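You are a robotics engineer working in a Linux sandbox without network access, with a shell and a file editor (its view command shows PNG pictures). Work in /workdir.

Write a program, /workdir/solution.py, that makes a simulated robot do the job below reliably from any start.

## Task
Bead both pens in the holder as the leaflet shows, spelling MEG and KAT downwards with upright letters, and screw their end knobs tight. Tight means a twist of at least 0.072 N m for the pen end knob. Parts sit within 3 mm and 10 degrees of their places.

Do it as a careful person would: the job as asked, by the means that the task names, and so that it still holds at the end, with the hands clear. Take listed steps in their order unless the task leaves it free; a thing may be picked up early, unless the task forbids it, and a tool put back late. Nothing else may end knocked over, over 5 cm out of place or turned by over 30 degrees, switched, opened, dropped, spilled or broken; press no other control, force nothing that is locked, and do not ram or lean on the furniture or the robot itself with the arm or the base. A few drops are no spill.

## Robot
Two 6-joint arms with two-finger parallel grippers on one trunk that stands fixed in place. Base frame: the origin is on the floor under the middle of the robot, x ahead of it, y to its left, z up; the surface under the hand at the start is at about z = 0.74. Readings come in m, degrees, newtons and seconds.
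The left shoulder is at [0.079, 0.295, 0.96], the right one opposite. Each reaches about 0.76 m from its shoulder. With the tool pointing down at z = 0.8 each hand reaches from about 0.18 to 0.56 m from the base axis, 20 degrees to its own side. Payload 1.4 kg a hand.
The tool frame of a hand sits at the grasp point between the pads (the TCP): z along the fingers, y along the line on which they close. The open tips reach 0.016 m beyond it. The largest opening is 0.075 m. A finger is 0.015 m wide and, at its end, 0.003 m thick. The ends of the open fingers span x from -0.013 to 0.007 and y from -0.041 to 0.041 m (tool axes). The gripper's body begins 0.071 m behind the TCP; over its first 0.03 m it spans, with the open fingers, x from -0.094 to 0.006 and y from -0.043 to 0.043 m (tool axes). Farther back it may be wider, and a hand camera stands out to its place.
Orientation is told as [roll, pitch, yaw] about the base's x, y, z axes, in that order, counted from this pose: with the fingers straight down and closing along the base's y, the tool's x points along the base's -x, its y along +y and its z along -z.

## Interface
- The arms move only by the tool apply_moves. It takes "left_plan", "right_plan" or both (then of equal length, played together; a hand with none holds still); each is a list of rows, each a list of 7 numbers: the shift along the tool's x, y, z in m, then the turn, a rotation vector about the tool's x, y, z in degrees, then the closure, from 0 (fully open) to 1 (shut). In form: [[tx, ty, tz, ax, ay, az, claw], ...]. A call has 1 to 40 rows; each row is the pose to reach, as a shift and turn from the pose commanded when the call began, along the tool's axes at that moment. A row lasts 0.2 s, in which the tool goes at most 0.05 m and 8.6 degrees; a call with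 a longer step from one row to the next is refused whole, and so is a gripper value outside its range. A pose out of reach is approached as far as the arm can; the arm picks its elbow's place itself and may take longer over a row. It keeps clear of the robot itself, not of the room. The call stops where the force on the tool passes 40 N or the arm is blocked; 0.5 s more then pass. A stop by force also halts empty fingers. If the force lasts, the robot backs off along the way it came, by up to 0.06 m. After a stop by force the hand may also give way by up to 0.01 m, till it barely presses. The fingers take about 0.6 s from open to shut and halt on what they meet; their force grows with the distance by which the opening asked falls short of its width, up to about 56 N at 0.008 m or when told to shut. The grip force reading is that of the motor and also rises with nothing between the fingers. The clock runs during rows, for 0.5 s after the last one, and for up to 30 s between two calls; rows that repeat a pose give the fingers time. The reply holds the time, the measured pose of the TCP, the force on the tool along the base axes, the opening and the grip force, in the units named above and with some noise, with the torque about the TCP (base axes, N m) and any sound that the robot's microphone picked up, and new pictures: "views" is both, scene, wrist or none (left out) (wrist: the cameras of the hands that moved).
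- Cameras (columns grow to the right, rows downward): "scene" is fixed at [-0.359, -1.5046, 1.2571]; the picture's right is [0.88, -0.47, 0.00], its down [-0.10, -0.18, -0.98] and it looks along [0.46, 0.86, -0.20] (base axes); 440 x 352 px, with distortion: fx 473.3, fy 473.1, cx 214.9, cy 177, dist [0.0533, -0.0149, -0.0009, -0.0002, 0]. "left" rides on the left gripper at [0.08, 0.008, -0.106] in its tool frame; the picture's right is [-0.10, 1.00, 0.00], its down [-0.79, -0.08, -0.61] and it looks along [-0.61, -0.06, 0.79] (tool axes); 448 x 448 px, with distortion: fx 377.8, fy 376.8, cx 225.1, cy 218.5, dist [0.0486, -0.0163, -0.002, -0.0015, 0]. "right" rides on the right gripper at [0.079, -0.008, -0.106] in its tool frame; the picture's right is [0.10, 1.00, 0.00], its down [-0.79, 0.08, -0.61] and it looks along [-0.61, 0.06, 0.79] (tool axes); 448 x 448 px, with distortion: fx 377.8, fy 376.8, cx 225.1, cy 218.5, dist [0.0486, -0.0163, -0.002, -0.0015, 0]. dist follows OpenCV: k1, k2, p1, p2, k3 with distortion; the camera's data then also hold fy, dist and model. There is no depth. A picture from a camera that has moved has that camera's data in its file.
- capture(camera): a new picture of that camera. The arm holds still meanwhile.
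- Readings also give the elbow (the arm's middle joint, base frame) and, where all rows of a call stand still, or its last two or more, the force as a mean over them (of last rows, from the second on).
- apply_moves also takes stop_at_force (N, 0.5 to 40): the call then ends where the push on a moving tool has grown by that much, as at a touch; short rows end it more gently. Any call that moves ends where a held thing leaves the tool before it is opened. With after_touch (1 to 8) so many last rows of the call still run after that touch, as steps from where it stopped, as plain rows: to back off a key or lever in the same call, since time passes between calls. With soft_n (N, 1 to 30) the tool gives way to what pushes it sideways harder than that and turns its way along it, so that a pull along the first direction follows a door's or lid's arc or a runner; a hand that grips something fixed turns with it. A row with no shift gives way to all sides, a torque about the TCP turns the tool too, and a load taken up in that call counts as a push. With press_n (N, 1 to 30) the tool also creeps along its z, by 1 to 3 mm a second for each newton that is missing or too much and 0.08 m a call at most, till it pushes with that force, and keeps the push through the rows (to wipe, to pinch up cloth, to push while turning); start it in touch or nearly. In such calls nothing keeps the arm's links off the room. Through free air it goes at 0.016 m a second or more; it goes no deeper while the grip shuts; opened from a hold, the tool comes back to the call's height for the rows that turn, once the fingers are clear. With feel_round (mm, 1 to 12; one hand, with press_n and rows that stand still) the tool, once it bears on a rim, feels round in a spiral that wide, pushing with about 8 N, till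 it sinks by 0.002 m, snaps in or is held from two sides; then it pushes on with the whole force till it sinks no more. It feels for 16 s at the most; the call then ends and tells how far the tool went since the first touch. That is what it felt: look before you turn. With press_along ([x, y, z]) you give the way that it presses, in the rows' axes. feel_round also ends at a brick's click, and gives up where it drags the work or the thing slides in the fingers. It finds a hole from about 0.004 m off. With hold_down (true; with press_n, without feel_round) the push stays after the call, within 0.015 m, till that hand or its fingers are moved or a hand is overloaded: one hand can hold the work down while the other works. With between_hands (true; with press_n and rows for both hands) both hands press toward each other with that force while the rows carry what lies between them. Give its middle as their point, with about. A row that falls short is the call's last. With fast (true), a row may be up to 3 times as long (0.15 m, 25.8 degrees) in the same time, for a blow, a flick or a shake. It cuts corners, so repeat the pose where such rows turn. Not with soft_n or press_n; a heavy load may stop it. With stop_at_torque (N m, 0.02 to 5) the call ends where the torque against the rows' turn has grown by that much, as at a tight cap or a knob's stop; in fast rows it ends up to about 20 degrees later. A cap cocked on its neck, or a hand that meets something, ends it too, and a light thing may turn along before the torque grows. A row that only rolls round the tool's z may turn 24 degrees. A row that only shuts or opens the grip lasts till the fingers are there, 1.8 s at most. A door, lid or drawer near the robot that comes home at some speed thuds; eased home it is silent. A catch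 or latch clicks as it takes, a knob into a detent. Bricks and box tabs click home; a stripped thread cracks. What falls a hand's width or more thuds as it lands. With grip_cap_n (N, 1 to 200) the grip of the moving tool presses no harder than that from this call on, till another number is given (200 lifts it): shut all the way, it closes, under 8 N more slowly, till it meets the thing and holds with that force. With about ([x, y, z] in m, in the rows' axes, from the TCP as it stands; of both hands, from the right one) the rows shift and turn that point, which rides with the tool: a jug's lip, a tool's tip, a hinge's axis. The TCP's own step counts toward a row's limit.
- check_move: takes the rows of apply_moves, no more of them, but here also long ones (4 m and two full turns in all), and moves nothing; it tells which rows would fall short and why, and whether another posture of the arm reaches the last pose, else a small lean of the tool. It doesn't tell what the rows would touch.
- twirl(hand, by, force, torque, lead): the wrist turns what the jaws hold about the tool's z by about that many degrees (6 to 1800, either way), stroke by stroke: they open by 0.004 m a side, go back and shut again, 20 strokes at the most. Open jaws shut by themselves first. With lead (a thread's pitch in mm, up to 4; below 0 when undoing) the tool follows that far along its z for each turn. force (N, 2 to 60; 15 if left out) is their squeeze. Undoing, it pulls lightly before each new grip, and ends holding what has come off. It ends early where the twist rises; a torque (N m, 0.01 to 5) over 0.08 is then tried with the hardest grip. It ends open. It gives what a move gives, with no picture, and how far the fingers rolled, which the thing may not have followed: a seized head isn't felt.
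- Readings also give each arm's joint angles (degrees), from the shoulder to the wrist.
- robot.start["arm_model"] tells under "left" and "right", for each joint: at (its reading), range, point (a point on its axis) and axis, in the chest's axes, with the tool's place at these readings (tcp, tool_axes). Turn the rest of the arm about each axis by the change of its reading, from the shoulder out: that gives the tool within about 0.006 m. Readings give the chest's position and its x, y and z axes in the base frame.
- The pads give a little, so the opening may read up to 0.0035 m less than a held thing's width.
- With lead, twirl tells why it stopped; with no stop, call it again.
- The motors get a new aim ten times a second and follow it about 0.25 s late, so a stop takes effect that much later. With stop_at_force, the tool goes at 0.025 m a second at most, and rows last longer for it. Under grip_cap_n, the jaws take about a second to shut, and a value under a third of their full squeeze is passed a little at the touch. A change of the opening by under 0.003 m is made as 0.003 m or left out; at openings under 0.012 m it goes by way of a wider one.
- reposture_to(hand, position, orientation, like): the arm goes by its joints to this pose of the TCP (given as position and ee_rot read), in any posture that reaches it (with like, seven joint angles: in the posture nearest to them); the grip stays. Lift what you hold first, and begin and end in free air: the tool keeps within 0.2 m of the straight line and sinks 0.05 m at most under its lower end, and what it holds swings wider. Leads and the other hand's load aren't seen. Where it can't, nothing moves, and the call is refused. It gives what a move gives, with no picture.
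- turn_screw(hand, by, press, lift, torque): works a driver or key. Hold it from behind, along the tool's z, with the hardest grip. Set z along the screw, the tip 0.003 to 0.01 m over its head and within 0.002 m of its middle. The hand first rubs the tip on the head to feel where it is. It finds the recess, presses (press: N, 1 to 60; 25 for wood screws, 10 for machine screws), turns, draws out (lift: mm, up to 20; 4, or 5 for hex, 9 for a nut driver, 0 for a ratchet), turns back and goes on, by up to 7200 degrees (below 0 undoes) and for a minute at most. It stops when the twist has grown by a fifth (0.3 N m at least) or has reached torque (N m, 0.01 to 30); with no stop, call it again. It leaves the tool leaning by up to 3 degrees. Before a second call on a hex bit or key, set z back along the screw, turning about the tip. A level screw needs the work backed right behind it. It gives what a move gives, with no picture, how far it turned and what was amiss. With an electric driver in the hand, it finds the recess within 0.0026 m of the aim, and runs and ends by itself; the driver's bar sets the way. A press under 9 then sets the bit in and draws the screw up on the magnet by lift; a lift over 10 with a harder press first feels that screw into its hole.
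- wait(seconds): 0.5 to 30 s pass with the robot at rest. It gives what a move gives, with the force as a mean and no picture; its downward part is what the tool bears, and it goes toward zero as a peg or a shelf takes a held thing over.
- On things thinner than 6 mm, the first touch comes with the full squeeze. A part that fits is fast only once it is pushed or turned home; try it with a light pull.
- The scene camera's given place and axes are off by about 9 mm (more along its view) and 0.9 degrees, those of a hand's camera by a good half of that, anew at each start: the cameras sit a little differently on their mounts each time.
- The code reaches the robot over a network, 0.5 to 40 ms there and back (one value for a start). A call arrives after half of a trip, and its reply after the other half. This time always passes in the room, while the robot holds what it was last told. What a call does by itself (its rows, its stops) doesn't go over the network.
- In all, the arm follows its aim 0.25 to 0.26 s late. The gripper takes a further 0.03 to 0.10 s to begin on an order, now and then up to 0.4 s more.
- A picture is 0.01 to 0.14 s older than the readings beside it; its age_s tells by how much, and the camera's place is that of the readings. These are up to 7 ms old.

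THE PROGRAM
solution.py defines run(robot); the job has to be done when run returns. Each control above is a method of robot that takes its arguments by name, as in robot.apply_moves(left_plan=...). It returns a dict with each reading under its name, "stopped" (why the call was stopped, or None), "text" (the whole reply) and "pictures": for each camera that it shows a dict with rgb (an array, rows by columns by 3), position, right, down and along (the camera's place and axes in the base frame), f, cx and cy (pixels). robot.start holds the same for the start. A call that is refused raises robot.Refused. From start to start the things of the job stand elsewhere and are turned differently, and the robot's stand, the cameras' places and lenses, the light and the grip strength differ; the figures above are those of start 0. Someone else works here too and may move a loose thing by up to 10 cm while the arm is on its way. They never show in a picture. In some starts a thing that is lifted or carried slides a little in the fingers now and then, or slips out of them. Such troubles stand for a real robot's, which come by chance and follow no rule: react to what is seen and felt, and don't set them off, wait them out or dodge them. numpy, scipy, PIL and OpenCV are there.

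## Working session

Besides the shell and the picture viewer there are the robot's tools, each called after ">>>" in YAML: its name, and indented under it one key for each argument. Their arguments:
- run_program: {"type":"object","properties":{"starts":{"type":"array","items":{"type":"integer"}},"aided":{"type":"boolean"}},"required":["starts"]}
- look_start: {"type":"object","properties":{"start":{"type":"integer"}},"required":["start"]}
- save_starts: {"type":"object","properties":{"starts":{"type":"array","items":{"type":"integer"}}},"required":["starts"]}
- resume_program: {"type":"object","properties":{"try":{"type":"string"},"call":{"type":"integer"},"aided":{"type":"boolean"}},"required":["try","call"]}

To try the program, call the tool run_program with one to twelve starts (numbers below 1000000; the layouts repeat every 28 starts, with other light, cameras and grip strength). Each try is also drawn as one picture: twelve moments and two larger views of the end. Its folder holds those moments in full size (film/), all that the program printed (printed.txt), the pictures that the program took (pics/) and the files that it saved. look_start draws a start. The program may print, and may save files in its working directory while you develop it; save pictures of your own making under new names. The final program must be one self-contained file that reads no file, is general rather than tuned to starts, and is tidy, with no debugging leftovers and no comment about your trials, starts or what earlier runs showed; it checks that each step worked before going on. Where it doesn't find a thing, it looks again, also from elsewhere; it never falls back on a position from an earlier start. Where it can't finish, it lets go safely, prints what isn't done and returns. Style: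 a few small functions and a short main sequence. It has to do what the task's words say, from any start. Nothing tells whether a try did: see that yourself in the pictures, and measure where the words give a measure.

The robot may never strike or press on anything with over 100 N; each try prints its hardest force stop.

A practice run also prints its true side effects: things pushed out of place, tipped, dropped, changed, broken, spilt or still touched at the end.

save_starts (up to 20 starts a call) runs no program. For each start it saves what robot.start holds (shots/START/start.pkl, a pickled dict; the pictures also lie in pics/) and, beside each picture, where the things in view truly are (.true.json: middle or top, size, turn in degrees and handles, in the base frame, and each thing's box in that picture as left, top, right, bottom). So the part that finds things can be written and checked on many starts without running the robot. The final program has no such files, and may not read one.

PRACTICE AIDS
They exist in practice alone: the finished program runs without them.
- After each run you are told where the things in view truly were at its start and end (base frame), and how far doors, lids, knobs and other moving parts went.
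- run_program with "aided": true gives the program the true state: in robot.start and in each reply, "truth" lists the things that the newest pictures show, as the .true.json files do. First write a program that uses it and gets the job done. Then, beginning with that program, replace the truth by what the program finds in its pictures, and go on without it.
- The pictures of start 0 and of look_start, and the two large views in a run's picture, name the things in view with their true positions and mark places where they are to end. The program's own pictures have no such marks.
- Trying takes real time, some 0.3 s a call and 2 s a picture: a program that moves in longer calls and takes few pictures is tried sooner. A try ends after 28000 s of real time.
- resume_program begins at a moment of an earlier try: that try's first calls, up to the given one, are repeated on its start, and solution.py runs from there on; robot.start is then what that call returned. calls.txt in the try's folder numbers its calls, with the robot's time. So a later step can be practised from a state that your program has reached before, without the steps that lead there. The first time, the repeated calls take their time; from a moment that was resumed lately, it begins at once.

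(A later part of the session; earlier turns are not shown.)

>>> run_program:
  starts: [142,145,147,153,155,157,160,162,167,144]
  aided: false

```text
start 142: the program ran to its end; ended at 2484 s after 1408 calls; force stops 0; side effects: none; picture: runs/034_start142/film.png
truly, at the start (base frame, m): pink pen middle [0.533, 0.247, 0.823], turned -78.0 degrees; white round bead middle [0.407, 0.079, 0.747], turned -3.0 degrees; green letter bead middle [0.358, -0.143, 0.747], turned -148.0 degrees; yellow letter bead middle [0.619, -0.145, 0.747], turned -172.0 degrees; red letter bead middle [0.626, 0.023, 0.747], turned -123.0 degrees; white round bead middle [0.32, -0.287, 0.747], turned -116.0 degrees; teal pen middle [0.465, 0.236, 0.823], turned -78.0 degrees; black round bead middle [0.61, 0.176, 0.747], turned -89.0 degrees; blue letter bead middle [0.526, -0.268, 0.747], turned -130.0 degrees; purple letter bead middle [0.348, 0.097, 0.747], turned -104.0 degrees; orange letter bead middle [0.354, -0.213, 0.747], turned -97.0 degrees; black round bead middle [0.59, 0.008, 0.747], turned -163.0 degrees; pen end knob middle [0.453, -0.098, 0.756], turned 90.0 degrees; pen end knob middle [0.453, -0.212, 0.756], turned 90.0 degrees; pen rack middle [0.499, 0.24, 0.76], turned -78.0 degrees; brown leather cuff middle [0.53, -0.412, 0.759], turned 0.0 degrees
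truly, at the end (base frame, m): pink pen middle [0.505, 0.089, 0.823], turned -88.0 degrees; white round bead middle [0.506, 0.089, 0.831], turned 17.0 degrees; green letter bead middle [0.505, 0.089, 0.845], turned -90.0 degrees; yellow letter bead middle [0.505, 0.088, 0.859], turned 178.0 degrees; red letter bead middle [0.505, 0.088, 0.873], turned 177.0 degrees; white round bead middle [0.505, 0.088, 0.887], turned -58.0 degrees; teal pen middle [0.505, 0.009, 0.823], turned -88.0 degrees; black round bead middle [0.505, 0.008, 0.887], turned -103.0 degrees; blue letter bead middle [0.505, 0.009, 0.845], turned -90.0 degrees; purple letter bead middle [0.505, 0.009, 0.859], turned -91.0 degrees; orange letter bead middle [0.505, 0.009, 0.873], turned -93.0 degrees; black round bead middle [0.505, 0.009, 0.831], turned 134.0 degrees; pen end knob middle [0.505, 0.088, 0.901], turned 81.0 degrees; pen end knob middle [0.504, 0.008, 0.901], turned -6.0 degrees; pen rack middle [0.498, 0.242, 0.76], turned -80.0 degrees
real 5329 s; 323 MB; pictures 355

start 145: the program ran to its end; ended at 2083 s after 1298 calls; force stops 0; side effects: none; picture: runs/034_start145/film.png
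truly, at the start (base frame, m): pink pen middle [0.444, 0.227, 0.823], turned -78.0 degrees; white round bead middle [0.253, -0.013, 0.747], turned -62.0 degrees; green letter bead middle [0.603, -0.206, 0.747], turned 6.0 degrees; yellow letter bead middle [0.62, -0.139, 0.747], turned -166.0 degrees; red letter bead middle [0.436, 0.045, 0.747], turned 74.0 degrees; white round bead middle [0.586, -0.282, 0.747], turned -84.0 degrees; teal pen middle [0.376, 0.215, 0.823], turned -78.0 degrees; black round bead middle [0.435, 0.135, 0.747], turned 33.0 degrees; blue letter bead middle [0.615, -0.242, 0.747], turned -107.0 degrees; purple letter bead middle [0.341, 0.135, 0.747], turned -133.0 degrees; orange letter bead middle [0.31, -0.227, 0.747], turned 154.0 degrees; black round bead middle [0.612, -0.004, 0.747], turned -15.0 degrees; pen end knob middle [0.421, -0.103, 0.756], turned 95.0 degrees; pen end knob middle [0.43, -0.217, 0.756], turned 95.0 degrees; pen rack middle [0.41, 0.219, 0.76], turned -78.0 degrees; brown leather cuff middle [0.53, -0.412, 0.759], turned 0.0 degrees
truly, at the end (base frame, m): pink pen middle [0.505, 0.09, 0.823], turned -91.0 degrees; white round bead middle [0.505, 0.09, 0.831], turned 1.0 degrees; green letter bead middle [0.505, 0.09, 0.845], turned 0.0 degrees; yellow letter bead middle [0.505, 0.09, 0.859], turned 180.0 degrees; red letter bead middle [0.505, 0.09, 0.873], turned 89.0 degrees; white round bead middle [0.505, 0.09, 0.887], turned -98.0 degrees; teal pen middle [0.506, 0.009, 0.823], turned -150.0 degrees; black round bead middle [0.506, 0.009, 0.831], turned 44.0 degrees; blue letter bead middle [0.507, 0.009, 0.845], turned -88.0 degrees; purple letter bead middle [0.506, 0.009, 0.859], turned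 -179.0 degrees; orange letter bead middle [0.507, 0.009, 0.873], turned 92.0 degrees; black round bead middle [0.507, 0.008, 0.887], turned -68.0 degrees; pen end knob middle [0.505, 0.09, 0.901], turned 112.0 degrees; pen end knob middle [0.507, 0.008, 0.901], turned 25.0 degrees; pen rack middle [0.41, 0.219, 0.76], turned -78.0 degrees; teal round bead middle [0.462, -0.138, 0.755], turned 95.0 degrees
real 4823 s; 322 MB; pictures 287

start 147: the program ran to its end; ended at 2136 s after 1250 calls; force stops 0; side effects: none; picture: runs/034_start147/film.png
truly, at the start (base frame, m): pink pen middle [0.648, 0.222, 0.823], turned -86.0 degrees; white round bead middle [0.428, 0.109, 0.747], turned -93.0 degrees; green letter bead middle [0.331, -0.155, 0.747], turned 115.0 degrees; yellow letter bead middle [0.655, -0.151, 0.747], turned -106.0 degrees; red letter bead middle [0.525, 0.279, 0.747], turned 130.0 degrees; white round bead middle [0.594, -0.182, 0.747], turned -109.0 degrees; teal pen middle [0.578, 0.22, 0.823], turned -86.0 degrees; black round bead middle [0.588, 0.082, 0.747], turned -114.0 degrees; blue letter bead middle [0.44, -0.149, 0.747], turned -123.0 degrees; purple letter bead middle [0.348, 0.14, 0.747], turned -129.0 degrees; orange letter bead middle [0.52, -0.053, 0.755], turned -45.0 degrees; black round bead middle [0.556, 0.329, 0.747], turned -103.0 degrees; pen end knob middle [0.463, 0.024, 0.756], turned 91.0 degrees; pen end knob middle [0.465, -0.09, 0.756], turned 91.0 degrees; brown leather cuff middle [0.53, -0.312, 0.759], turned 0.0 degrees; pen rack middle [0.613, 0.219, 0.76], turned -86.0 degrees
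truly, at the end (base frame, m): pink pen middle [0.505, 0.19, 0.823], turned -88.0 degrees; white round bead middle [0.505, 0.19, 0.831], turned -67.0 degrees; green letter bead middle [0.505, 0.19, 0.845], turned 180.0 degrees; yellow letter bead middle [0.505, 0.19, 0.859], turned 88.0 degrees; red letter bead middle [0.505, 0.19, 0.873], turned 176.0 degrees; white round bead middle [0.505, 0.19, 0.887], turned -97.0 degrees; teal pen middle [0.505, 0.11, 0.823], turned -88.0 degrees; black round bead middle [0.505, 0.11, 0.831], turned -138.0 degrees; blue letter bead middle [0.505, 0.11, 0.845], turned -92.0 degrees; purple letter bead middle [0.506, 0.11, 0.859], turned -91.0 degrees; orange letter bead middle [0.506, 0.11, 0.873], turned -4.0 degrees; black round bead middle [0.505, 0.11, 0.887], turned -139.0 degrees; pen end knob middle [0.505, 0.19, 0.901], turned 52.0 degrees; pen end knob middle [0.506, 0.11, 0.901], turned 85.0 degrees; brown leather cuff middle [0.53, -0.312, 0.759], turned 0.0 degrees; beige leather cuff middle [0.53, -0.27, 0.759], turned 0.0 degrees
real 4985 s; 322 MB; pictures 261

start 153: the program ran to its end; ended at 1900 s after 1130 calls; force stops 0; side effects: none; picture: runs/034_start153/film.png
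truly, at the start (base frame, m): pink pen middle [0.498, 0.257, 0.823], turned -73.0 degrees; white round bead middle [0.434, 0.067, 0.747], turned -178.0 degrees; green letter bead middle [0.547, -0.255, 0.747], turned -53.0 degrees; yellow letter bead middle [0.272, -0.181, 0.747], turned 26.0 degrees; red letter bead middle [0.43, 0.141, 0.747], turned -19.0 degrees; white round bead middle [0.362, -0.212, 0.747], turned -145.0 degrees; teal pen middle [0.431, 0.24, 0.823], turned -73.0 degrees; black round bead middle [0.409, -0.069, 0.747], turned -21.0 degrees; blue letter bead middle [0.661, -0.139, 0.747], turned -177.0 degrees; purple letter bead middle [0.333, -0.033, 0.747], turned -75.0 degrees; orange letter bead middle [0.487, -0.218, 0.755], turned 167.0 degrees; black round bead middle [0.617, 0.141, 0.747], turned -36.0 degrees; pen end knob middle [0.34, -0.111, 0.748], turned 119.0 degrees; pen end knob middle [0.459, -0.206, 0.756], turned 90.0 degrees; pen rack middle [0.465, 0.247, 0.76], turned -73.0 degrees; brown leather cuff middle [0.53, -0.412, 0.759], turned 0.0 degrees
truly, at the end (base frame, m): pink pen middle [0.505, 0.09, 0.823], turned -89.0 degrees; white round bead middle [0.506, 0.089, 0.831], turned -152.0 degrees; green letter bead middle [0.505, 0.089, 0.845], turned -90.0 degrees; yellow letter bead middle [0.505, 0.089, 0.859], turned 89.0 degrees; red letter bead middle [0.505, 0.089, 0.873], turned -2.0 degrees; white round bead middle [0.505, 0.089, 0.887], turned -100.0 degrees; teal pen middle [0.504, 0.01, 0.823], turned -90.0 degrees; black round bead middle [0.503, 0.009, 0.887], turned 7.0 degrees; blue letter bead middle [0.504, 0.009, 0.845], turned -180.0 degrees; purple letter bead middle [0.503, 0.009, 0.859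], turned -1.0 degrees; orange letter bead middle [0.503, 0.009, 0.873], turned 178.0 degrees; black round bead middle [0.504, 0.01, 0.831], turned -26.0 degrees; pen end knob middle [0.505, 0.089, 0.901], turned 120.0 degrees; pen end knob middle [0.502, 0.009, 0.901], turned 12.0 degrees; pen rack middle [0.464, 0.248, 0.76], turned -74.0 degrees; black leather cuff middle [0.53, -0.328, 0.759], turned 0.0 degrees
real 4567 s; 322 MB; pictures 251

start 155: the program ran to its end; ended at 1997 s after 1147 calls; force stops 0; side effects: none; picture: runs/034_start155/film.png
truly, at the start (base frame, m): pink pen middle [0.477, 0.316, 0.823], turned -63.0 degrees; white round bead middle [0.587, 0.121, 0.747], turned 63.0 degrees; green letter bead middle [0.42, -0.161, 0.747], turned 98.0 degrees; yellow letter bead middle [0.386, -0.083, 0.747], turned 12.0 degrees; red letter bead middle [0.593, 0.274, 0.747], turned -73.0 degrees; white round bead middle [0.635, -0.02, 0.747], turned -143.0 degrees; teal pen middle [0.414, 0.287, 0.823], turned -63.0 degrees; black round bead middle [0.445, 0.133, 0.747], turned 69.0 degrees; blue letter bead middle [0.648, -0.096, 0.747], turned -112.0 degrees; purple letter bead middle [0.407, 0.098, 0.747], turned -171.0 degrees; orange letter bead middle [0.529, -0.112, 0.755], turned -90.0 degrees; black round bead middle [0.628, 0.09, 0.747], turned -34.0 degrees; pen end knob middle [0.577, 0.181, 0.748], turned 63.0 degrees; pen end knob middle [0.517, -0.174, 0.748], turned 18.0 degrees; pen rack middle [0.446, 0.3, 0.76], turned -63.0 degrees; brown leather cuff middle [0.53, -0.312, 0.759], turned 0.0 degrees
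truly, at the end (base frame, m): pink pen middle [0.505, 0.19, 0.823], turned -87.0 degrees; white round bead middle [0.505, 0.191, 0.831], turned 135.0 degrees; green letter bead middle [0.505, 0.191, 0.845], turned 178.0 degrees; yellow letter bead middle [0.505, 0.191, 0.859], turned 93.0 degrees; red letter bead middle [0.505, 0.191, 0.873], turned -89.0 degrees; white round bead middle [0.505, 0.19, 0.887], turned -125.0 degrees; teal pen middle [0.505, 0.109, 0.823], turned -31.0 degrees; black round bead middle [0.505, 0.109, 0.831], turned 65.0 degrees; blue letter bead middle [0.505, 0.108, 0.845], turned -87.0 degrees; purple letter bead middle [0.505, 0.108, 0.859], turned -178.0 degrees; orange letter bead middle [0.505, 0.108, 0.873], turned -90.0 degrees; black round bead middle [0.505, 0.108, 0.887], turned -74.0 degrees; pen end knob middle [0.505, 0.19, 0.901], turned 90.0 degrees; pen end knob middle [0.506, 0.108, 0.901], turned -37.0 degrees; pen rack middle [0.446, 0.3, 0.76], turned -63.0 degrees; brown leather cuff middle [0.53, -0.312, 0.759], turned 0.0 degrees
real 4815 s; 330 MB; pictures 253

start 157: the program ran to its end; ended at 2371 s after 1370 calls; force stops 0; side effects: none; picture: runs/034_start157/film.png
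truly, at the start (base frame, m): pink pen middle [0.455, 0.25, 0.823], turned -56.0 degrees; white round bead middle [0.442, 0.073, 0.747], turned -57.0 degrees; green letter bead middle [0.297, -0.204, 0.747], turned -116.0 degrees; yellow letter bead middle [0.371, -0.165, 0.747], turned -153.0 degrees; red letter bead middle [0.406, 0.128, 0.747], turned 130.0 degrees; white round bead middle [0.596, -0.247, 0.747], turned 39.0 degrees; teal pen middle [0.396, 0.214, 0.823], turned -56.0 degrees; black round bead middle [0.609, 0.255, 0.747], turned 157.0 degrees; blue letter bead middle [0.64, -0.275, 0.747], turned -51.0 degrees; purple letter bead middle [0.414, 0.009, 0.747], turned -139.0 degrees; orange letter bead middle [0.551, -0.254, 0.747], turned -93.0 degrees; black round bead middle [0.663, 0.102, 0.747], turned 62.0 degrees; pen end knob middle [0.431, -0.091, 0.756], turned 100.0 degrees; pen end knob middle [0.438, -0.128, 0.756], turned 109.0 degrees; teal round bead middle [0.475, -0.121, 0.755], turned 100.0 degrees; bead peg board middle [0.498, -0.137, 0.746], turned -80.0 degrees
truly, at the end (base frame, m): pink pen middle [0.505, 0.09, 0.823], turned -30.0 degrees; white round bead middle [0.505, 0.09, 0.831], turned -50.0 degrees; green letter bead middle [0.505, 0.09, 0.845], turned 0.0 degrees; yellow letter bead middle [0.505, 0.09, 0.859], turned -90.0 degrees; red letter bead middle [0.505, 0.09, 0.873], turned 179.0 degrees; white round bead middle [0.505, 0.09, 0.887], turned 149.0 degrees; teal pen middle [0.505, 0.01, 0.823], turned -25.0 degrees; black round bead middle [0.505, 0.011, 0.887], turned 163.0 degrees; blue letter bead middle [0.505, 0.011, 0.845], turned -95.0 degrees; purple letter bead middle [0.505, 0.011,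 0.859], turned 172.0 degrees; orange letter bead middle [0.505, 0.011, 0.873], turned 170.0 degrees; black round bead middle [0.505, 0.011, 0.831], turned 84.0 degrees; pen end knob middle [0.505, 0.09, 0.901], turned 108.0 degrees; pen end knob middle [0.505, 0.011, 0.901], turned -26.0 degrees; pen rack middle [0.427, 0.233, 0.76], turned -57.0 degrees; black leather cuff middle [0.53, -0.328, 0.759], turned 0.0 degrees
real 5442 s; 331 MB; pictures 288

start 160: the program ran to its end; ended at 2134 s after 1313 calls; force stops 0; side effects: none; picture: runs/034_start160/film.png
truly, at the start (base frame, m): pink pen middle [0.457, 0.182, 0.823], turned -92.0 degrees; white round bead middle [0.61, -0.024, 0.747], turned 100.0 degrees; green letter bead middle [0.555, -0.273, 0.755], turned -94.0 degrees; yellow letter bead middle [0.519, -0.301, 0.747], turned -136.0 degrees; red letter bead middle [0.426, -0.104, 0.747], turned -11.0 degrees; white round bead middle [0.662, -0.301, 0.747], turned 169.0 degrees; teal pen middle [0.388, 0.187, 0.823], turned -92.0 degrees; black round bead middle [0.622, -0.066, 0.747], turned -150.0 degrees; blue letter bead middle [0.339, -0.12, 0.747], turned 112.0 degrees; purple letter bead middle [0.393, -0.063, 0.747], turned -80.0 degrees; orange letter bead middle [0.616, -0.305, 0.747], turned 70.0 degrees; black round bead middle [0.428, -0.015, 0.747], turned -79.0 degrees; pen end knob middle [0.453, -0.148, 0.756], turned 90.0 degrees; pen end knob middle [0.453, -0.262, 0.756], turned 90.0 degrees; pen rack middle [0.422, 0.183, 0.76], turned -92.0 degrees; brown leather cuff middle [0.53, -0.462, 0.759], turned 0.0 degrees
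truly, at the end (base frame, m): pink pen middle [0.504, 0.039, 0.823], turned -150.0 degrees; white round bead middle [0.504, 0.039, 0.831], turned 50.0 degrees; green letter bead middle [0.504, 0.039, 0.845], turned -89.0 degrees; yellow letter bead middle [0.504, 0.039, 0.859], turned 180.0 degrees; red letter bead middle [0.504, 0.039, 0.873], turned -92.0 degrees; white round bead middle [0.504, 0.039, 0.887], turned 154.0 degrees; teal pen middle [0.506, -0.04, 0.823], turned -149.0 degrees; black round bead middle [0.508, -0.04, 0.887], turned 175.0 degrees; blue letter bead middle [0.507, -0.04, 0.845], turned 180.0 degrees; purple letter bead middle [0.507, -0.04, 0.859], turned -90.0 degrees; orange letter bead middle [0.507, -0.04, 0.873], turned 89.0 degrees; black round bead middle [0.506, -0.039, 0.831], turned -41.0 degrees; pen end knob middle [0.504, 0.038, 0.901], turned 9.0 degrees; pen end knob middle [0.508, -0.04, 0.901], turned 28.0 degrees; pen rack middle [0.421, 0.183, 0.76], turned -92.0 degrees; teal round bead middle [0.492, -0.185, 0.755], turned 91.0 degrees
Trying again, as the blue piece does not go onto the teal pen.
real 4887 s; 322 MB; pictures 296

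start 162: the program ran to its end; ended at 5324 s after 3387 calls; force stops 0; side effects: none; picture: runs/034_start162/film.png
truly, at the start (base frame, m): pink pen middle [0.476, 0.201, 0.823], turned -122.0 degrees; white round bead middle [0.606, -0.021, 0.747], turned 51.0 degrees; green letter bead middle [0.644, -0.198, 0.747], turned -84.0 degrees; yellow letter bead middle [0.465, -0.171, 0.755], turned 53.0 degrees; red letter bead middle [0.573, 0.019, 0.747], turned 89.0 degrees; white round bead middle [0.365, -0.179, 0.747], turned 34.0 degrees; teal pen middle [0.418, 0.24, 0.823], turned -122.0 degrees; black round bead middle [0.446, -0.022, 0.747], turned -144.0 degrees; blue letter bead middle [0.492, -0.212, 0.755], turned 21.0 degrees; purple letter bead middle [0.589, 0.192, 0.747], turned -96.0 degrees; orange letter bead middle [0.559, -0.23, 0.755], turned 14.0 degrees; black round bead middle [0.395, -0.071, 0.747], turned 162.0 degrees; pen end knob middle [0.477, -0.081, 0.756], turned -124.0 degrees; pen end knob middle [0.453, -0.212, 0.756], turned 90.0 degrees; pen rack middle [0.446, 0.219, 0.76], turned -122.0 degrees; brown leather cuff middle [0.53, -0.412, 0.759], turned 0.0 degrees
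truly, at the end (base frame, m): pink pen middle [0.505, 0.09, 0.823], turned -85.0 degrees; white round bead middle [0.505, 0.09, 0.831], turned 29.0 degrees; green letter bead middle [0.504, 0.09, 0.845], turned -93.0 degrees; yellow letter bead middle [0.504, 0.09, 0.859], turned 85.0 degrees; red letter bead middle [0.504, 0.09, 0.873], turned 166.0 degrees; white round bead middle [0.504, 0.09, 0.887], turned 74.0 degrees; teal pen middle [0.505, 0.01, 0.823], turned -148.0 degrees; black round bead middle [0.505, 0.011, 0.831], turned 136.0 degrees; blue letter bead middle [0.505, 0.011, 0.845], turned -134.0 degrees; purple letter bead middle [0.505, 0.011, 0.859], turned 126.0 degrees; orange letter bead middle [0.505, 0.011, 0.873], turned -158.0 degrees; black round bead middle [0.505, 0.011, 0.887], turned 155.0 degrees; pen end knob middle [0.505, 0.01, 0.901], turned -73.0 degrees; pen end knob middle [0.504, 0.09, 0.901], turned 23.0 degrees; pen rack middle [0.446, 0.219, 0.76], turned -122.0 degrees; black leather cuff middle [0.53, -0.328, 0.759], turned 0.0 degrees
Trying again, as the knob on the teal pen does not get tight.
Trying again, as the hand was stopped while turning the knob.
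Trying again, as the knob on the teal pen does not get tight.
Trying again, as the hand was stopped while turning the knob.
Trying again, as the knob on the teal pen does not get tight.
Trying again, as the knob on the teal pen does not get tight.
Stopping, as a step failed again and again. Not done: a knob tight onto the teal pen; the letters on the pink pen square; the letters on the teal pen square.
real 12643 s; 327 MB; pictures 310

start 167: the program ran to its end; ended at 2391 s after 1388 calls; force stops 0; side effects: none; picture: runs/034_start167/film.png
truly, at the start (base frame, m): pink pen middle [0.515, 0.157, 0.823], turned -108.0 degrees; white round bead middle [0.567, 0.06, 0.747], turned -146.0 degrees; green letter bead middle [0.355, -0.295, 0.747], turned -132.0 degrees; yellow letter bead middle [0.387, -0.197, 0.747], turned 137.0 degrees; red letter bead middle [0.427, 0.03, 0.747], turned -63.0 degrees; white round bead middle [0.638, -0.191, 0.747], turned -88.0 degrees; teal pen middle [0.45, 0.181, 0.823], turned -108.0 degrees; black round bead middle [0.388, 0.043, 0.747], turned 13.0 degrees; blue letter bead middle [0.31, -0.137, 0.747], turned -61.0 degrees; purple letter bead middle [0.627, -0.027, 0.747], turned 167.0 degrees; orange letter bead middle [0.644, -0.326, 0.747], turned 63.0 degrees; black round bead middle [0.576, -0.079, 0.747], turned -62.0 degrees; pen end knob middle [0.478, -0.161, 0.756], turned 76.0 degrees; pen end knob middle [0.468, -0.244, 0.756], turned 90.0 degrees; pen rack middle [0.482, 0.168, 0.76], turned -108.0 degrees; teal round bead middle [0.507, -0.168, 0.755], turned 90.0 degrees
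truly, at the end (base frame, m): pink pen middle [0.504, 0.04, 0.823], turned -89.0 degrees; white round bead middle [0.504, 0.041, 0.831], turned -52.0 degrees; green letter bead middle [0.504, 0.041, 0.845], turned -89.0 degrees; yellow letter bead middle [0.504, 0.041, 0.859], turned 178.0 degrees; red letter bead middle [0.504, 0.041, 0.873], turned -94.0 degrees; white round bead middle [0.503, 0.041, 0.887], turned 38.0 degrees; teal pen middle [0.505, -0.039, 0.823], turned -148.0 degrees; black round bead middle [0.504, -0.039, 0.887], turned -41.0 degrees; blue letter bead middle [0.505, -0.039, 0.845], turned 1.0 degrees; purple letter bead middle [0.505, -0.039, 0.859], turned 90.0 degrees; orange letter bead middle [0.504, -0.039, 0.873], turned 89.0 degrees; black round bead middle [0.505, -0.039, 0.831], turned -137.0 degrees; pen end knob middle [0.503, 0.04, 0.901], turned 19.0 degrees; pen end knob middle [0.505, -0.039, 0.901], turned 9.0 degrees; pen rack middle [0.482, 0.168, 0.76], turned -108.0 degrees
Trying again, as the white piece does not go onto the pink pen.
Trying again, as the hand was stopped while turning the knob.
real 5513 s; 322 MB; pictures 287

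start 144: the program ran to its end; ended at 2455 s after 1361 calls; force stops 0; side effects: none; picture: runs/034_start144/film.png
truly, at the start (base frame, m): pink pen middle [0.487, 0.189, 0.823], turned -118.0 degrees; white round bead middle [0.563, 0.163, 0.747], turned -47.0 degrees; green letter bead middle [0.584, -0.262, 0.747], turned -109.0 degrees; yellow letter bead middle [0.465, -0.25, 0.755], turned -6.0 degrees; red letter bead middle [0.689, -0.008, 0.747], turned 20.0 degrees; white round bead middle [0.317, -0.274, 0.747], turned 109.0 degrees; teal pen middle [0.427, 0.225, 0.823], turned -118.0 degrees; black round bead middle [0.627, 0.01, 0.747], turned -83.0 degrees; blue letter bead middle [0.368, -0.231, 0.747], turned -16.0 degrees; purple letter bead middle [0.563, 0.026, 0.747], turned -143.0 degrees; orange letter bead middle [0.443, -0.329, 0.747], turned -20.0 degrees; black round bead middle [0.491, 0.123, 0.747], turned -176.0 degrees; pen end knob middle [0.429, -0.134, 0.756], turned 94.0 degrees; pen end knob middle [0.437, -0.248, 0.756], turned 94.0 degrees; pen rack middle [0.456, 0.206, 0.76], turned -118.0 degrees; teal round bead middle [0.47, -0.169, 0.755], turned 94.0 degrees
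truly, at the end (base frame, m): pink pen middle [0.505, 0.041, 0.823], turned -90.0 degrees; white round bead middle [0.506, 0.041, 0.831], turned -4.0 degrees; green letter bead middle [0.506, 0.042, 0.845], turned -90.0 degrees; yellow letter bead middle [0.506, 0.042, 0.859], turned -1.0 degrees; red letter bead middle [0.506, 0.042, 0.873], turned 88.0 degrees; white round bead middle [0.506, 0.042, 0.887], turned 98.0 degrees; teal pen middle [0.506, -0.039, 0.823], turned -90.0 degrees; black round bead middle [0.505, -0.038, 0.831], turned -28.0 degrees; blue letter bead middle [0.506, -0.038, 0.845], turned 0.0 degrees; purple letter bead middle [0.506, -0.038, 0.859], turned -89.0 degrees; orange letter bead middle [0.506, -0.038, 0.873], turned 90.0 degrees; black round bead middle [0.506, -0.038, 0.887], turned 133.0 degrees; pen end knob middle [0.506, 0.042, 0.901], turned 16.0 degrees; pen end knob middle [0.506, -0.038, 0.901], turned 34.0 degrees; pen rack middle [0.456, 0.206, 0.76], turned -119.0 degrees; teal round bead middle [0.47, -0.17, 0.755], turned 94.0 degrees
real 5266 s; 324 MB; pictures 329
```

```bash
cd /workdir; for s in 142 145 147 153 155 157 160 162 167 144; do echo "== $s: $(grep -h "\] twist" runs/034_start$s/notes.txt | awk '{printf "%s:%s ", $3, $4}')"; grep -h "TROUBLE\|MISSED\|NOT SEATED" runs/034_start$s/notes.txt | cut -c1-90 | tr '\n' ';'; echo; done
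```

```text
== 142: 0:0.029 200:0.122 200:0.141 200:0.145 0:0.024 200:0.17 200:0.178 200:0.191 
[592] NOT SEATED;
== 145: 0:0.003 200:0.104 200:0.139 200:0.104 0:0.028 200:0.186 200:0.22 200:0.17 
[244] MISSED;[426] MISSED;[671] MISSED;
== 147: 0:0.022 200:0.126 200:0.102 200:0.105 200:0.182 200:0.18 200:0.181 0:0.029 200:0.13 200:0.112 200:0.109 200:0.162 200:0.196 200:0.199 
[582] MISSED;
== 153: 0:0.026 200:0.143 200:0.166 200:0.195 0:0.025 200:0.166 200:0.161 200:0.146 

== 155: 0:0.028 200:0.182 200:0.176 200:0.162 0:0.038 200:0.184 200:0.154 200:0.199 

== 157: 0:0.048 200:0.138 200:0.145 200:0.158 0:0.032 200:0.139 200:0.111 200:0.125 200:0.122 200:0.128 200:0.106 200:0.093 200:0.046 200:0.198 200:0.184 200:0.184 200:0.202 

== 160: 0:0.029 200:0.151 200:0.166 200:0.189 0:0.025 200:0.144 200:0.135 200:0.158 
[325] MISSED;[375] MISSED;[417] MISSED;[418] TROUBLE the blue piece does not go onto the teal pen;[680] MISSED;
== 162: 0:0.031 200:0.172 200:0.164 200:0.169 0:0.036 200:0.06 200:0.055 200:0.07 200:0.126 200:0.103 200:0.109 200:0.118 200:0.11 200:0.119 200:0.119 200:0.119 200:0.108 200:0.115 200:0.13 200:0.126 0:0.019 0:0.026 200:0.074 200:0.076 200:0.081 200:0.062 200:0.09 200:0.111 200:0.105 200:0.09 200:0.084 200:0.076 200:0.096 200:0.084 200:0.084 200:0.09 200:0.09 0:0.034 200:0.09 200:0.085 200:0.085 200:0.103 200:0.1 200:0.096 200:0.098 200:0.108 200:0.078 200:0.108 200:0.089 200:0.073 0:0.03 200:0.094 200:0.128 200:0.104 200:0.081 200:0.095 200:0.086 200:0.104 200:0.114 200:0.101 200:0.075 200:0.088 200:0.106 200:0.094 200:0.096 200:0.076 0:0.021 200:0.093 200:0.091 200:0.089 200:0.091 200:0.104 200:0.064 200:0.084 200:0.113 200:0.079 200:0.09 200:0.086 200:0.099 200:0.095 200:0.1 200:0.084 
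[311] NOT SEATED;[438] MISSED;[1527] TROUBLE the knob on the teal pen does not get tight;[1603] TROUBLE the hand was stopped while turning the knob;[2065] TROUBLE the knob on the teal pen does not get tight;[2454] TROUBLE the hand was stopped while turning the knob;[2913] TROUBLE the knob on the teal pen does not get tight;[3386] TROUBLE the knob on the teal pen does not get tight;
== 167: 0:0.031 0:0.021 200:0.126 200:0.139 200:0.118 0:0.012 200:0.129 200:0.135 200:0.182 
[503] MISSED;[550] MISSED;[568] MISSED;[569] TROUBLE the white piece does not go onto the pink pen;[876] TROUBLE the hand was stopped while turning the knob;[1128] MISSED;
== 144: 0:0.019 200:0.155 200:0.145 200:0.166 0:0.034 200:0.119 200:0.159 200:0.175 
[296] MISSED;[502] MISSED;
```

```bash
cd /workdir && sed -n '/STEP a knob tight onto the teal/,$p' runs/034_start162/notes.txt | grep -v "checkpoint\|views\|grip 18\|eased\|\] twist\|grip 200" | cut -c1-150 | head -70; sed -n '/STEP a knob tight onto the teal/,$p' runs/034_start162/notes.txt | grep " grip " | awk '{printf "%s ", $4}' | cut -c1-900
```

```text
[927] STEP a knob tight onto the teal pen
[927] travel left [0.21 0.31 1.07] gap 7
[928]   grasp left teal 0.3 h/t/r/twist/lean [-45.  35.   0.   0.  35.]
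[928]   grasp right teal 0.1 h/t/r/twist/lean [25. 35.  0.  0. 35.]
[934] examine teal -> teal [ 0.4954 -0.136   0.7514] [ 4.4  0.5 -2.1] up 1.0 0.74 true None
[934]   grasp left pink inf h/t/r/twist/lean [ 91. -40.   0.   0. -40.]
[934]   grasp right pink 0.1 h/t/r/twist/lean [ 1. 35.  0.  0. 35.]
[940]   read [('pink', 5, np.float64(1.0), 81), ('red', 23, np.float64(-1.0), 60), ('red', 23, np.float64(1.0), 57)]
[940] examine pink -> pink [ 0.572  -0.1735  0.7515] [ 4.5  0.6 -2.7] up 1.0 0.8 true None
[1003] block [0.06 0.13 0.04] [0.442  0.2201 0.7794] [0.58, np.float64(0.86), np.float64(0.28), np.float64(0.11)]
[1003] block [0.152 0.152 0.006] [ 0.5158 -0.1543  0.7459] [0.58, np.float64(0.79), np.float64(0.29), np.float64(0.45)]
[1003] pen pink [0.4102 0.2384 0.7434] [0.021  0.0145 0.9997] -0.01
[1003] pen pink [0.4702 0.2009 0.7443] [0.0285 0.0196 0.9994] 0.0
[1003]   hole white -0.42 0.0 85
[1003]   hole white -0.53 -0.13 85
[1003]   hole white -0.4 -0.06 85
[1003]   hole white -0.4 -0.1 85
[1003]   hole white -0.7 -0.41 85
[1003]   read [('orange', 3, np.float64(0.0), 0), ('orange', 3, np.float64(0.0), -1), ('orange', 3, np.float64(0.0), -1)]
[1003]   hole white -1.43 -0.61 85
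[1003] piece  teal [ 0.4942 -0.1359  0.7551] up 1.0 0.75
[1003] piece crowded white [ 0.5097 -0.4231  0.7488] up 0.1 0.6
[1003] piece crowded white [ 0.526  -0.3352  0.7485] up 0.1 0.6
[1003] piece crowded white [ 0.5468 -0.4244  0.7466] up 0.1 0.54
[1003] piece  pink [ 0.5712 -0.1733  0.7539] up 1.0 0.67
[1003] piece crowded white [ 0.5083 -0.3811  0.7467] up 0.1 0.36
[1003] piece crowded orange [ 0.4569 -0.3519  0.7486] up 0.0 0.49
[1003] piece crowded orange [ 0.4577 -0.3148  0.7475] up 0.0 0.36
[1003] piece crowded white [ 0.6394 -0.3733  0.7465] up 0.1 0.35
[1003] piece crowded orange [ 0.4423 -0.4214  0.7475] up 0.0 0.24
[1003] piece crowded white [ 0.4436 -0.3733  0.7487] up 1.0 0.4
[1003] piece crowded orange [0.7935 0.2526 0.7495] up 0.0 0.2
[1003] piece  knob [ 0.4805 -0.0818  0.7543] up 1.0 0.36
[1003]   grasp left knob 0.2 h/t/r/twist/lean [-28.  40.   0.   0.  40.]
[1003]   grasp right knob 0.1 h/t/r/twist/lean [32. 40.  0.  0. 40.]
[1009]   hole white -0.35 -0.18 85
[1009] examine knob -> knob [ 0.4804 -0.0809  0.7514] [-0.1  0.8 -2.9] up 1.0 0.51 true None
[1009]   grasp right knob 0.1 h/t/r/twist/lean [32. 40.  0.  0. 40.]
[1011] pick knob [-0.6  1.2  0.6] 0.39 0.51
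[1014]   at [-0.2 -0.   0.4] [-4.4, -2.3, 2.6]
[1015]   shut 9 0.0131 5.8
[1016]   shut 200 0.0125 52.9
[1018] hold knob [1.7 0.2 9.9] moved [-0.6  0.2 -0.4  0.   0.   0. ] 0.31 0.0125 true None
[1021] hold knob [1.9 0.2 9.8] moved [ 0.2  0.  -0.1  0.   0.   0. ] 0.43 0.0125 true None
[1022]   fingers [-0.7 -0.5  7.1]
[1022]   right rod [ 0.3 -0.6 -5.3] 0.54 piece [0. 0. 0.] 0.43
[1022]   left rod [ 2.  -8.4 -2.9] 0.43 piece [-0.9 -0.6  5.3] 0.41
[1022]  way [ -1.3  -1.7 -20. ] misfit 0 true None
[1032] hold knob [2.  0.2 9.7] moved [ 0.1  0.  -0.1  0.   0.   0. ] 0.3 0.0125 true None
[1033]   fingers [-0.7 -0.5  6.2]
[1033]   right rod [-0.8 -1.2 -4.3] 0.55 piece [0. 0. 0.] 0.3
[1033]   left rod [ 2.7 -9.3 -3.6] 0.41 piece [-0.7 -0.5  4.8] 0.53
[1033]  way [-0.4 -1.1 -4.8] misfit 0 true None
[1038] hold knob [2.  0.2 9.6] moved [ 0.1  0.  -0.1  0.   0.   0. ] 0.34 0.0125 true None
[1039]   fingers [-0.7 -0.5  5.3]
[1039]   right rod [ 1.1 -2.7 -4.8] 0.54 piece [0. 0. 0.] 0.34
[1039]   left rod [ 2.4 -9.  -3.7] 0.43 piece [-0.6 -0.4  4.2] 0.49
[1039]  way [ 0.6 -1.6 -5.3] misfit 0 true None
[1047] hold knob [1.8 0.2 9.6] moved [-0.3 -0.  -0.1  0.   0.   0. ] 0.34 0.0125 true None
[1048]   fingers [-0.4 -0.2  5.3]
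[1048]   right rod [ 1.  -1.9 -4.3] 0.51 piece [0. 0. 0.] 0.34
[1048]   left rod [ 2.9 -9.6 -3.9] 0.4 piece [-0.3 -0.2  3.7] 0.43
[1048]  way [-1.   0.5 -3.6] misfit 0 true None
[1050] hold knob [2.  0.2 9.6] moved [0.2 0.  0.1 0.  0.  0. ] 0.34 0.0125 true None
[1051]   fingers [-0.4 -0.2  5.8]
[1051]   right rod [-0.4 -1.2 -4.2] 0.54 piece [0. 0. 0.] 0.34
[1051]   left rod [ 2.7 -9.3 -3.7] 0.41 piece [-0.3 -0.2  4.2] 0.52
[1051]  way [-0.4  0.8 -4.4] misfit 0 true None
[1056] lower [0.3 2.  2. ] [0.4, 0.3, 2.6] False
[1057] hold knob [2.  0.3 9.5] moved [ 0.1  0.  -0.1  0.   0.   0. ] 0.32 0.0125 true None
0.0281 0.0131 0.0129 0.0129 0.0129 0.0129 0.0129 0.0129 0.0131 0.0129 0.0131 0.0129 0.0131 0.0131 0.0135 0.0135 0.0135 0.0135 0.0135 0.0135 0.0131 0.0133 0.0131 0.0133 0.0131 0.0127 0.0133 0.0123 0.0127 0.0129 0.0129 0.0131 0.0133 0.0129 0.0129 0.0129 0.0135 0.0135 0.0135 0.0129 0.0129 0.0127 0.0135 0.0135 0.0135 0.0135 0.0129 0.0129 0.0127 0.0135 0.0135 0.0133 0.0135 0.0135 0.0135 0.0129 0.0129 0.0129 0.0281 0.0133 0.0135 0.0133 0.0135 0.0135 0.0135 0.0133 0.0133 0.0135 0.0133 0.0279 0.0135 0.0135 0.0135 0.0135 0.0135 0.0135 0.0135 0.0135 0.0135 0.0135 0.0135 0.0135 0.0135 0.0135 0.0135 0.0135 0.0135 0.0135 0.0135 0.0135 0.0135 0.0135 0.0135 0.0135 0.0135 0.0135 0.0129 0.0129 0.0129 0.0135 0.0135 0.0135 0.0129 0.0127 0.0129 0.0135 0.0135 0.0135 0.0129 0.0129 0.0127 0.0133 0.0133 0.0135 0.0135 0.0129 0.0129 0.0129 0.0133 0.0135 0.0135 0.0135 0.0135 0.0135 0.0129 0.0129 0.0129 0.0283 0.01
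```

```bash
cd /workdir && grep -n "measure \|TROUBLE\|STEP a knob" runs/034_start162/notes.txt | cut -c1-130; for s in 142 145 147 153 155 157 160 167 144; do echo "$s: $(sed -n '/STEP a knob/,/STEP the letters/p' runs/034_start$s/notes.txt | grep '\] measure' | cut -d' ' -f3- | sed 's/true None//' | tr -s ' ' | tr '\n' ';') hard widths $(grep 'grip 200' runs/034_start$s/notes.txt | awk '{printf "%s ", $4*1000}')"; done; cat tools/calls.py; ls runs/034_start162 | head -8
```

```text
606:[683] STEP a knob tight onto the pink pen
647:[731] measure left [ 0.5  3.2 -0.5] 0.45 true None
688:[927] STEP a knob tight onto the teal pen
778:[1068] measure left [ 1.3 -3.3 -1.1] 0.45 true None
870:[1527] TROUBLE the knob on the teal pen does not get tight
872:[1534] measure left [ 6.4  1.3 -0.9] 0.25 true None
887:[1603] TROUBLE the hand was stopped while turning the knob
889:[1610] measure left [ 0.   5.7 -1. ] 0.24 true None
981:[2065] TROUBLE the knob on the teal pen does not get tight
984:[2072] measure left [ 4.5  5.5 -1.1] 0.26 true None
1062:[2454] TROUBLE the hand was stopped while turning the knob
1064:[2461] measure left [-0.4  5.6 -1.2] 0.24 true None
1156:[2913] TROUBLE the knob on the teal pen does not get tight
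1159:[2920] measure left [ 4.2  2.6 -1.2] 0.24 true None
1251:[3386] TROUBLE the knob on the teal pen does not get tight
142: left [-0.1 0.3 -0.5] 0.46 ;left [ 4.6 -0. -0.9] 0.37 ; hard widths 12.5 12.5 12.9 12.5 12.9 12.9 
145: left [-0.1 1.7 -1.3] 0.43 ;left [ 1.3 -2.8 -2.1] 0.41 ; hard widths 12.3 12.7 12.7 12.7 12.5 12.5 
147: left [ 2.3 0.3 -0.4] 0.43 ;left [ 1.1 -1.6 -1. ] 0.43 ; hard widths 12.6 12.6 12.6 12.9 12.4 12.4 12.2 12.6 12.9 12.9 12.4 12.2 
153: left [-0.2 -0.1 0.3] 0.43 ;left [3.6 1.4 0. ] 0.36 ; hard widths 12.8 12.6 12.2 12.6 12.8 12.8 
155: left [ 3.4 1.7 -0.2] 0.44 ;left [ 2. -4.5 -0.8] 0.42 ; hard widths 12.7 12.4 12.7 12.7 13 13 
157: left [ 5.2 -0.5 -1.6] 0.46 ;left [-0.3 -2. -1.9] 0.38 ; hard widths 12.2 12.6 12.9 12.6 12.6 12.9 12.9 12.6 12.6 12.6 12.6 12.6 12.9 12.9 12.9 
160: left [-0.1 4.3 0.8] 0.43 ;right [ 5.2 0.4 -2.7] 0.44 ; hard widths 12.4 12.8 12.8 12.4 12.8 12.8 
167: left [ 5.2 0.5 -0.6] 0.41 ;left [ 0.4 4.9 -1.4] 0.42 ;right [ 3.8 0.3 -2.1] 0.44 ; hard widths 12.8 12.8 12.8 12.6 12.8 12.8 
144: left [ 3.3 -0.9 -2.5] 0.44 ;right [5.9 1.1 0.3] 0.44 ; hard widths 12.6 12.6 13 13 12.6 12.6 
import sys; sys.path.insert(0,'/workdir/tools')
from lib import *
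run=sys.argv[1]; lo,hi=int(sys.argv[2]),int(sys.argv[3])
import pickle
log=pickle.load(open(f'/workdir/runs/{run}/log.pkl','rb'))
base=log[0][1].get('base',0)
for i,(n,k,r) in enumerate(log):
    if lo<=i+base<=hi:
        side=[s for s in('left','right') if f'{s}_plan' in k]
        s=side[0] if side else 'left'
        rows=k.get(f'{s}_plan',[])
        print(i+base,n,s,len(rows),np.round(rows[-1],3).tolist() if rows else '',{a:b for a,b in k.items() if 'plan' not in a},'stopped',r.get('stopped'),'pos',r[f'{s}_position'],'J',np.delete(r[f'{s}_joint angles'],2).tolist(),'F',r[f'{s}_force'],'w',r[f'{s}_grip_width'])
        if len(sys.argv)>4: print('    ',r['text'][:int(sys.argv[4])].replace('\n',' | '))
calls.txt
ck_0063.pkl
ck_0064.pkl
ck_0070.pkl
ck_0093.pkl
ck_0100.pkl
ck_0123.pkl
ck_0130.pkl
```

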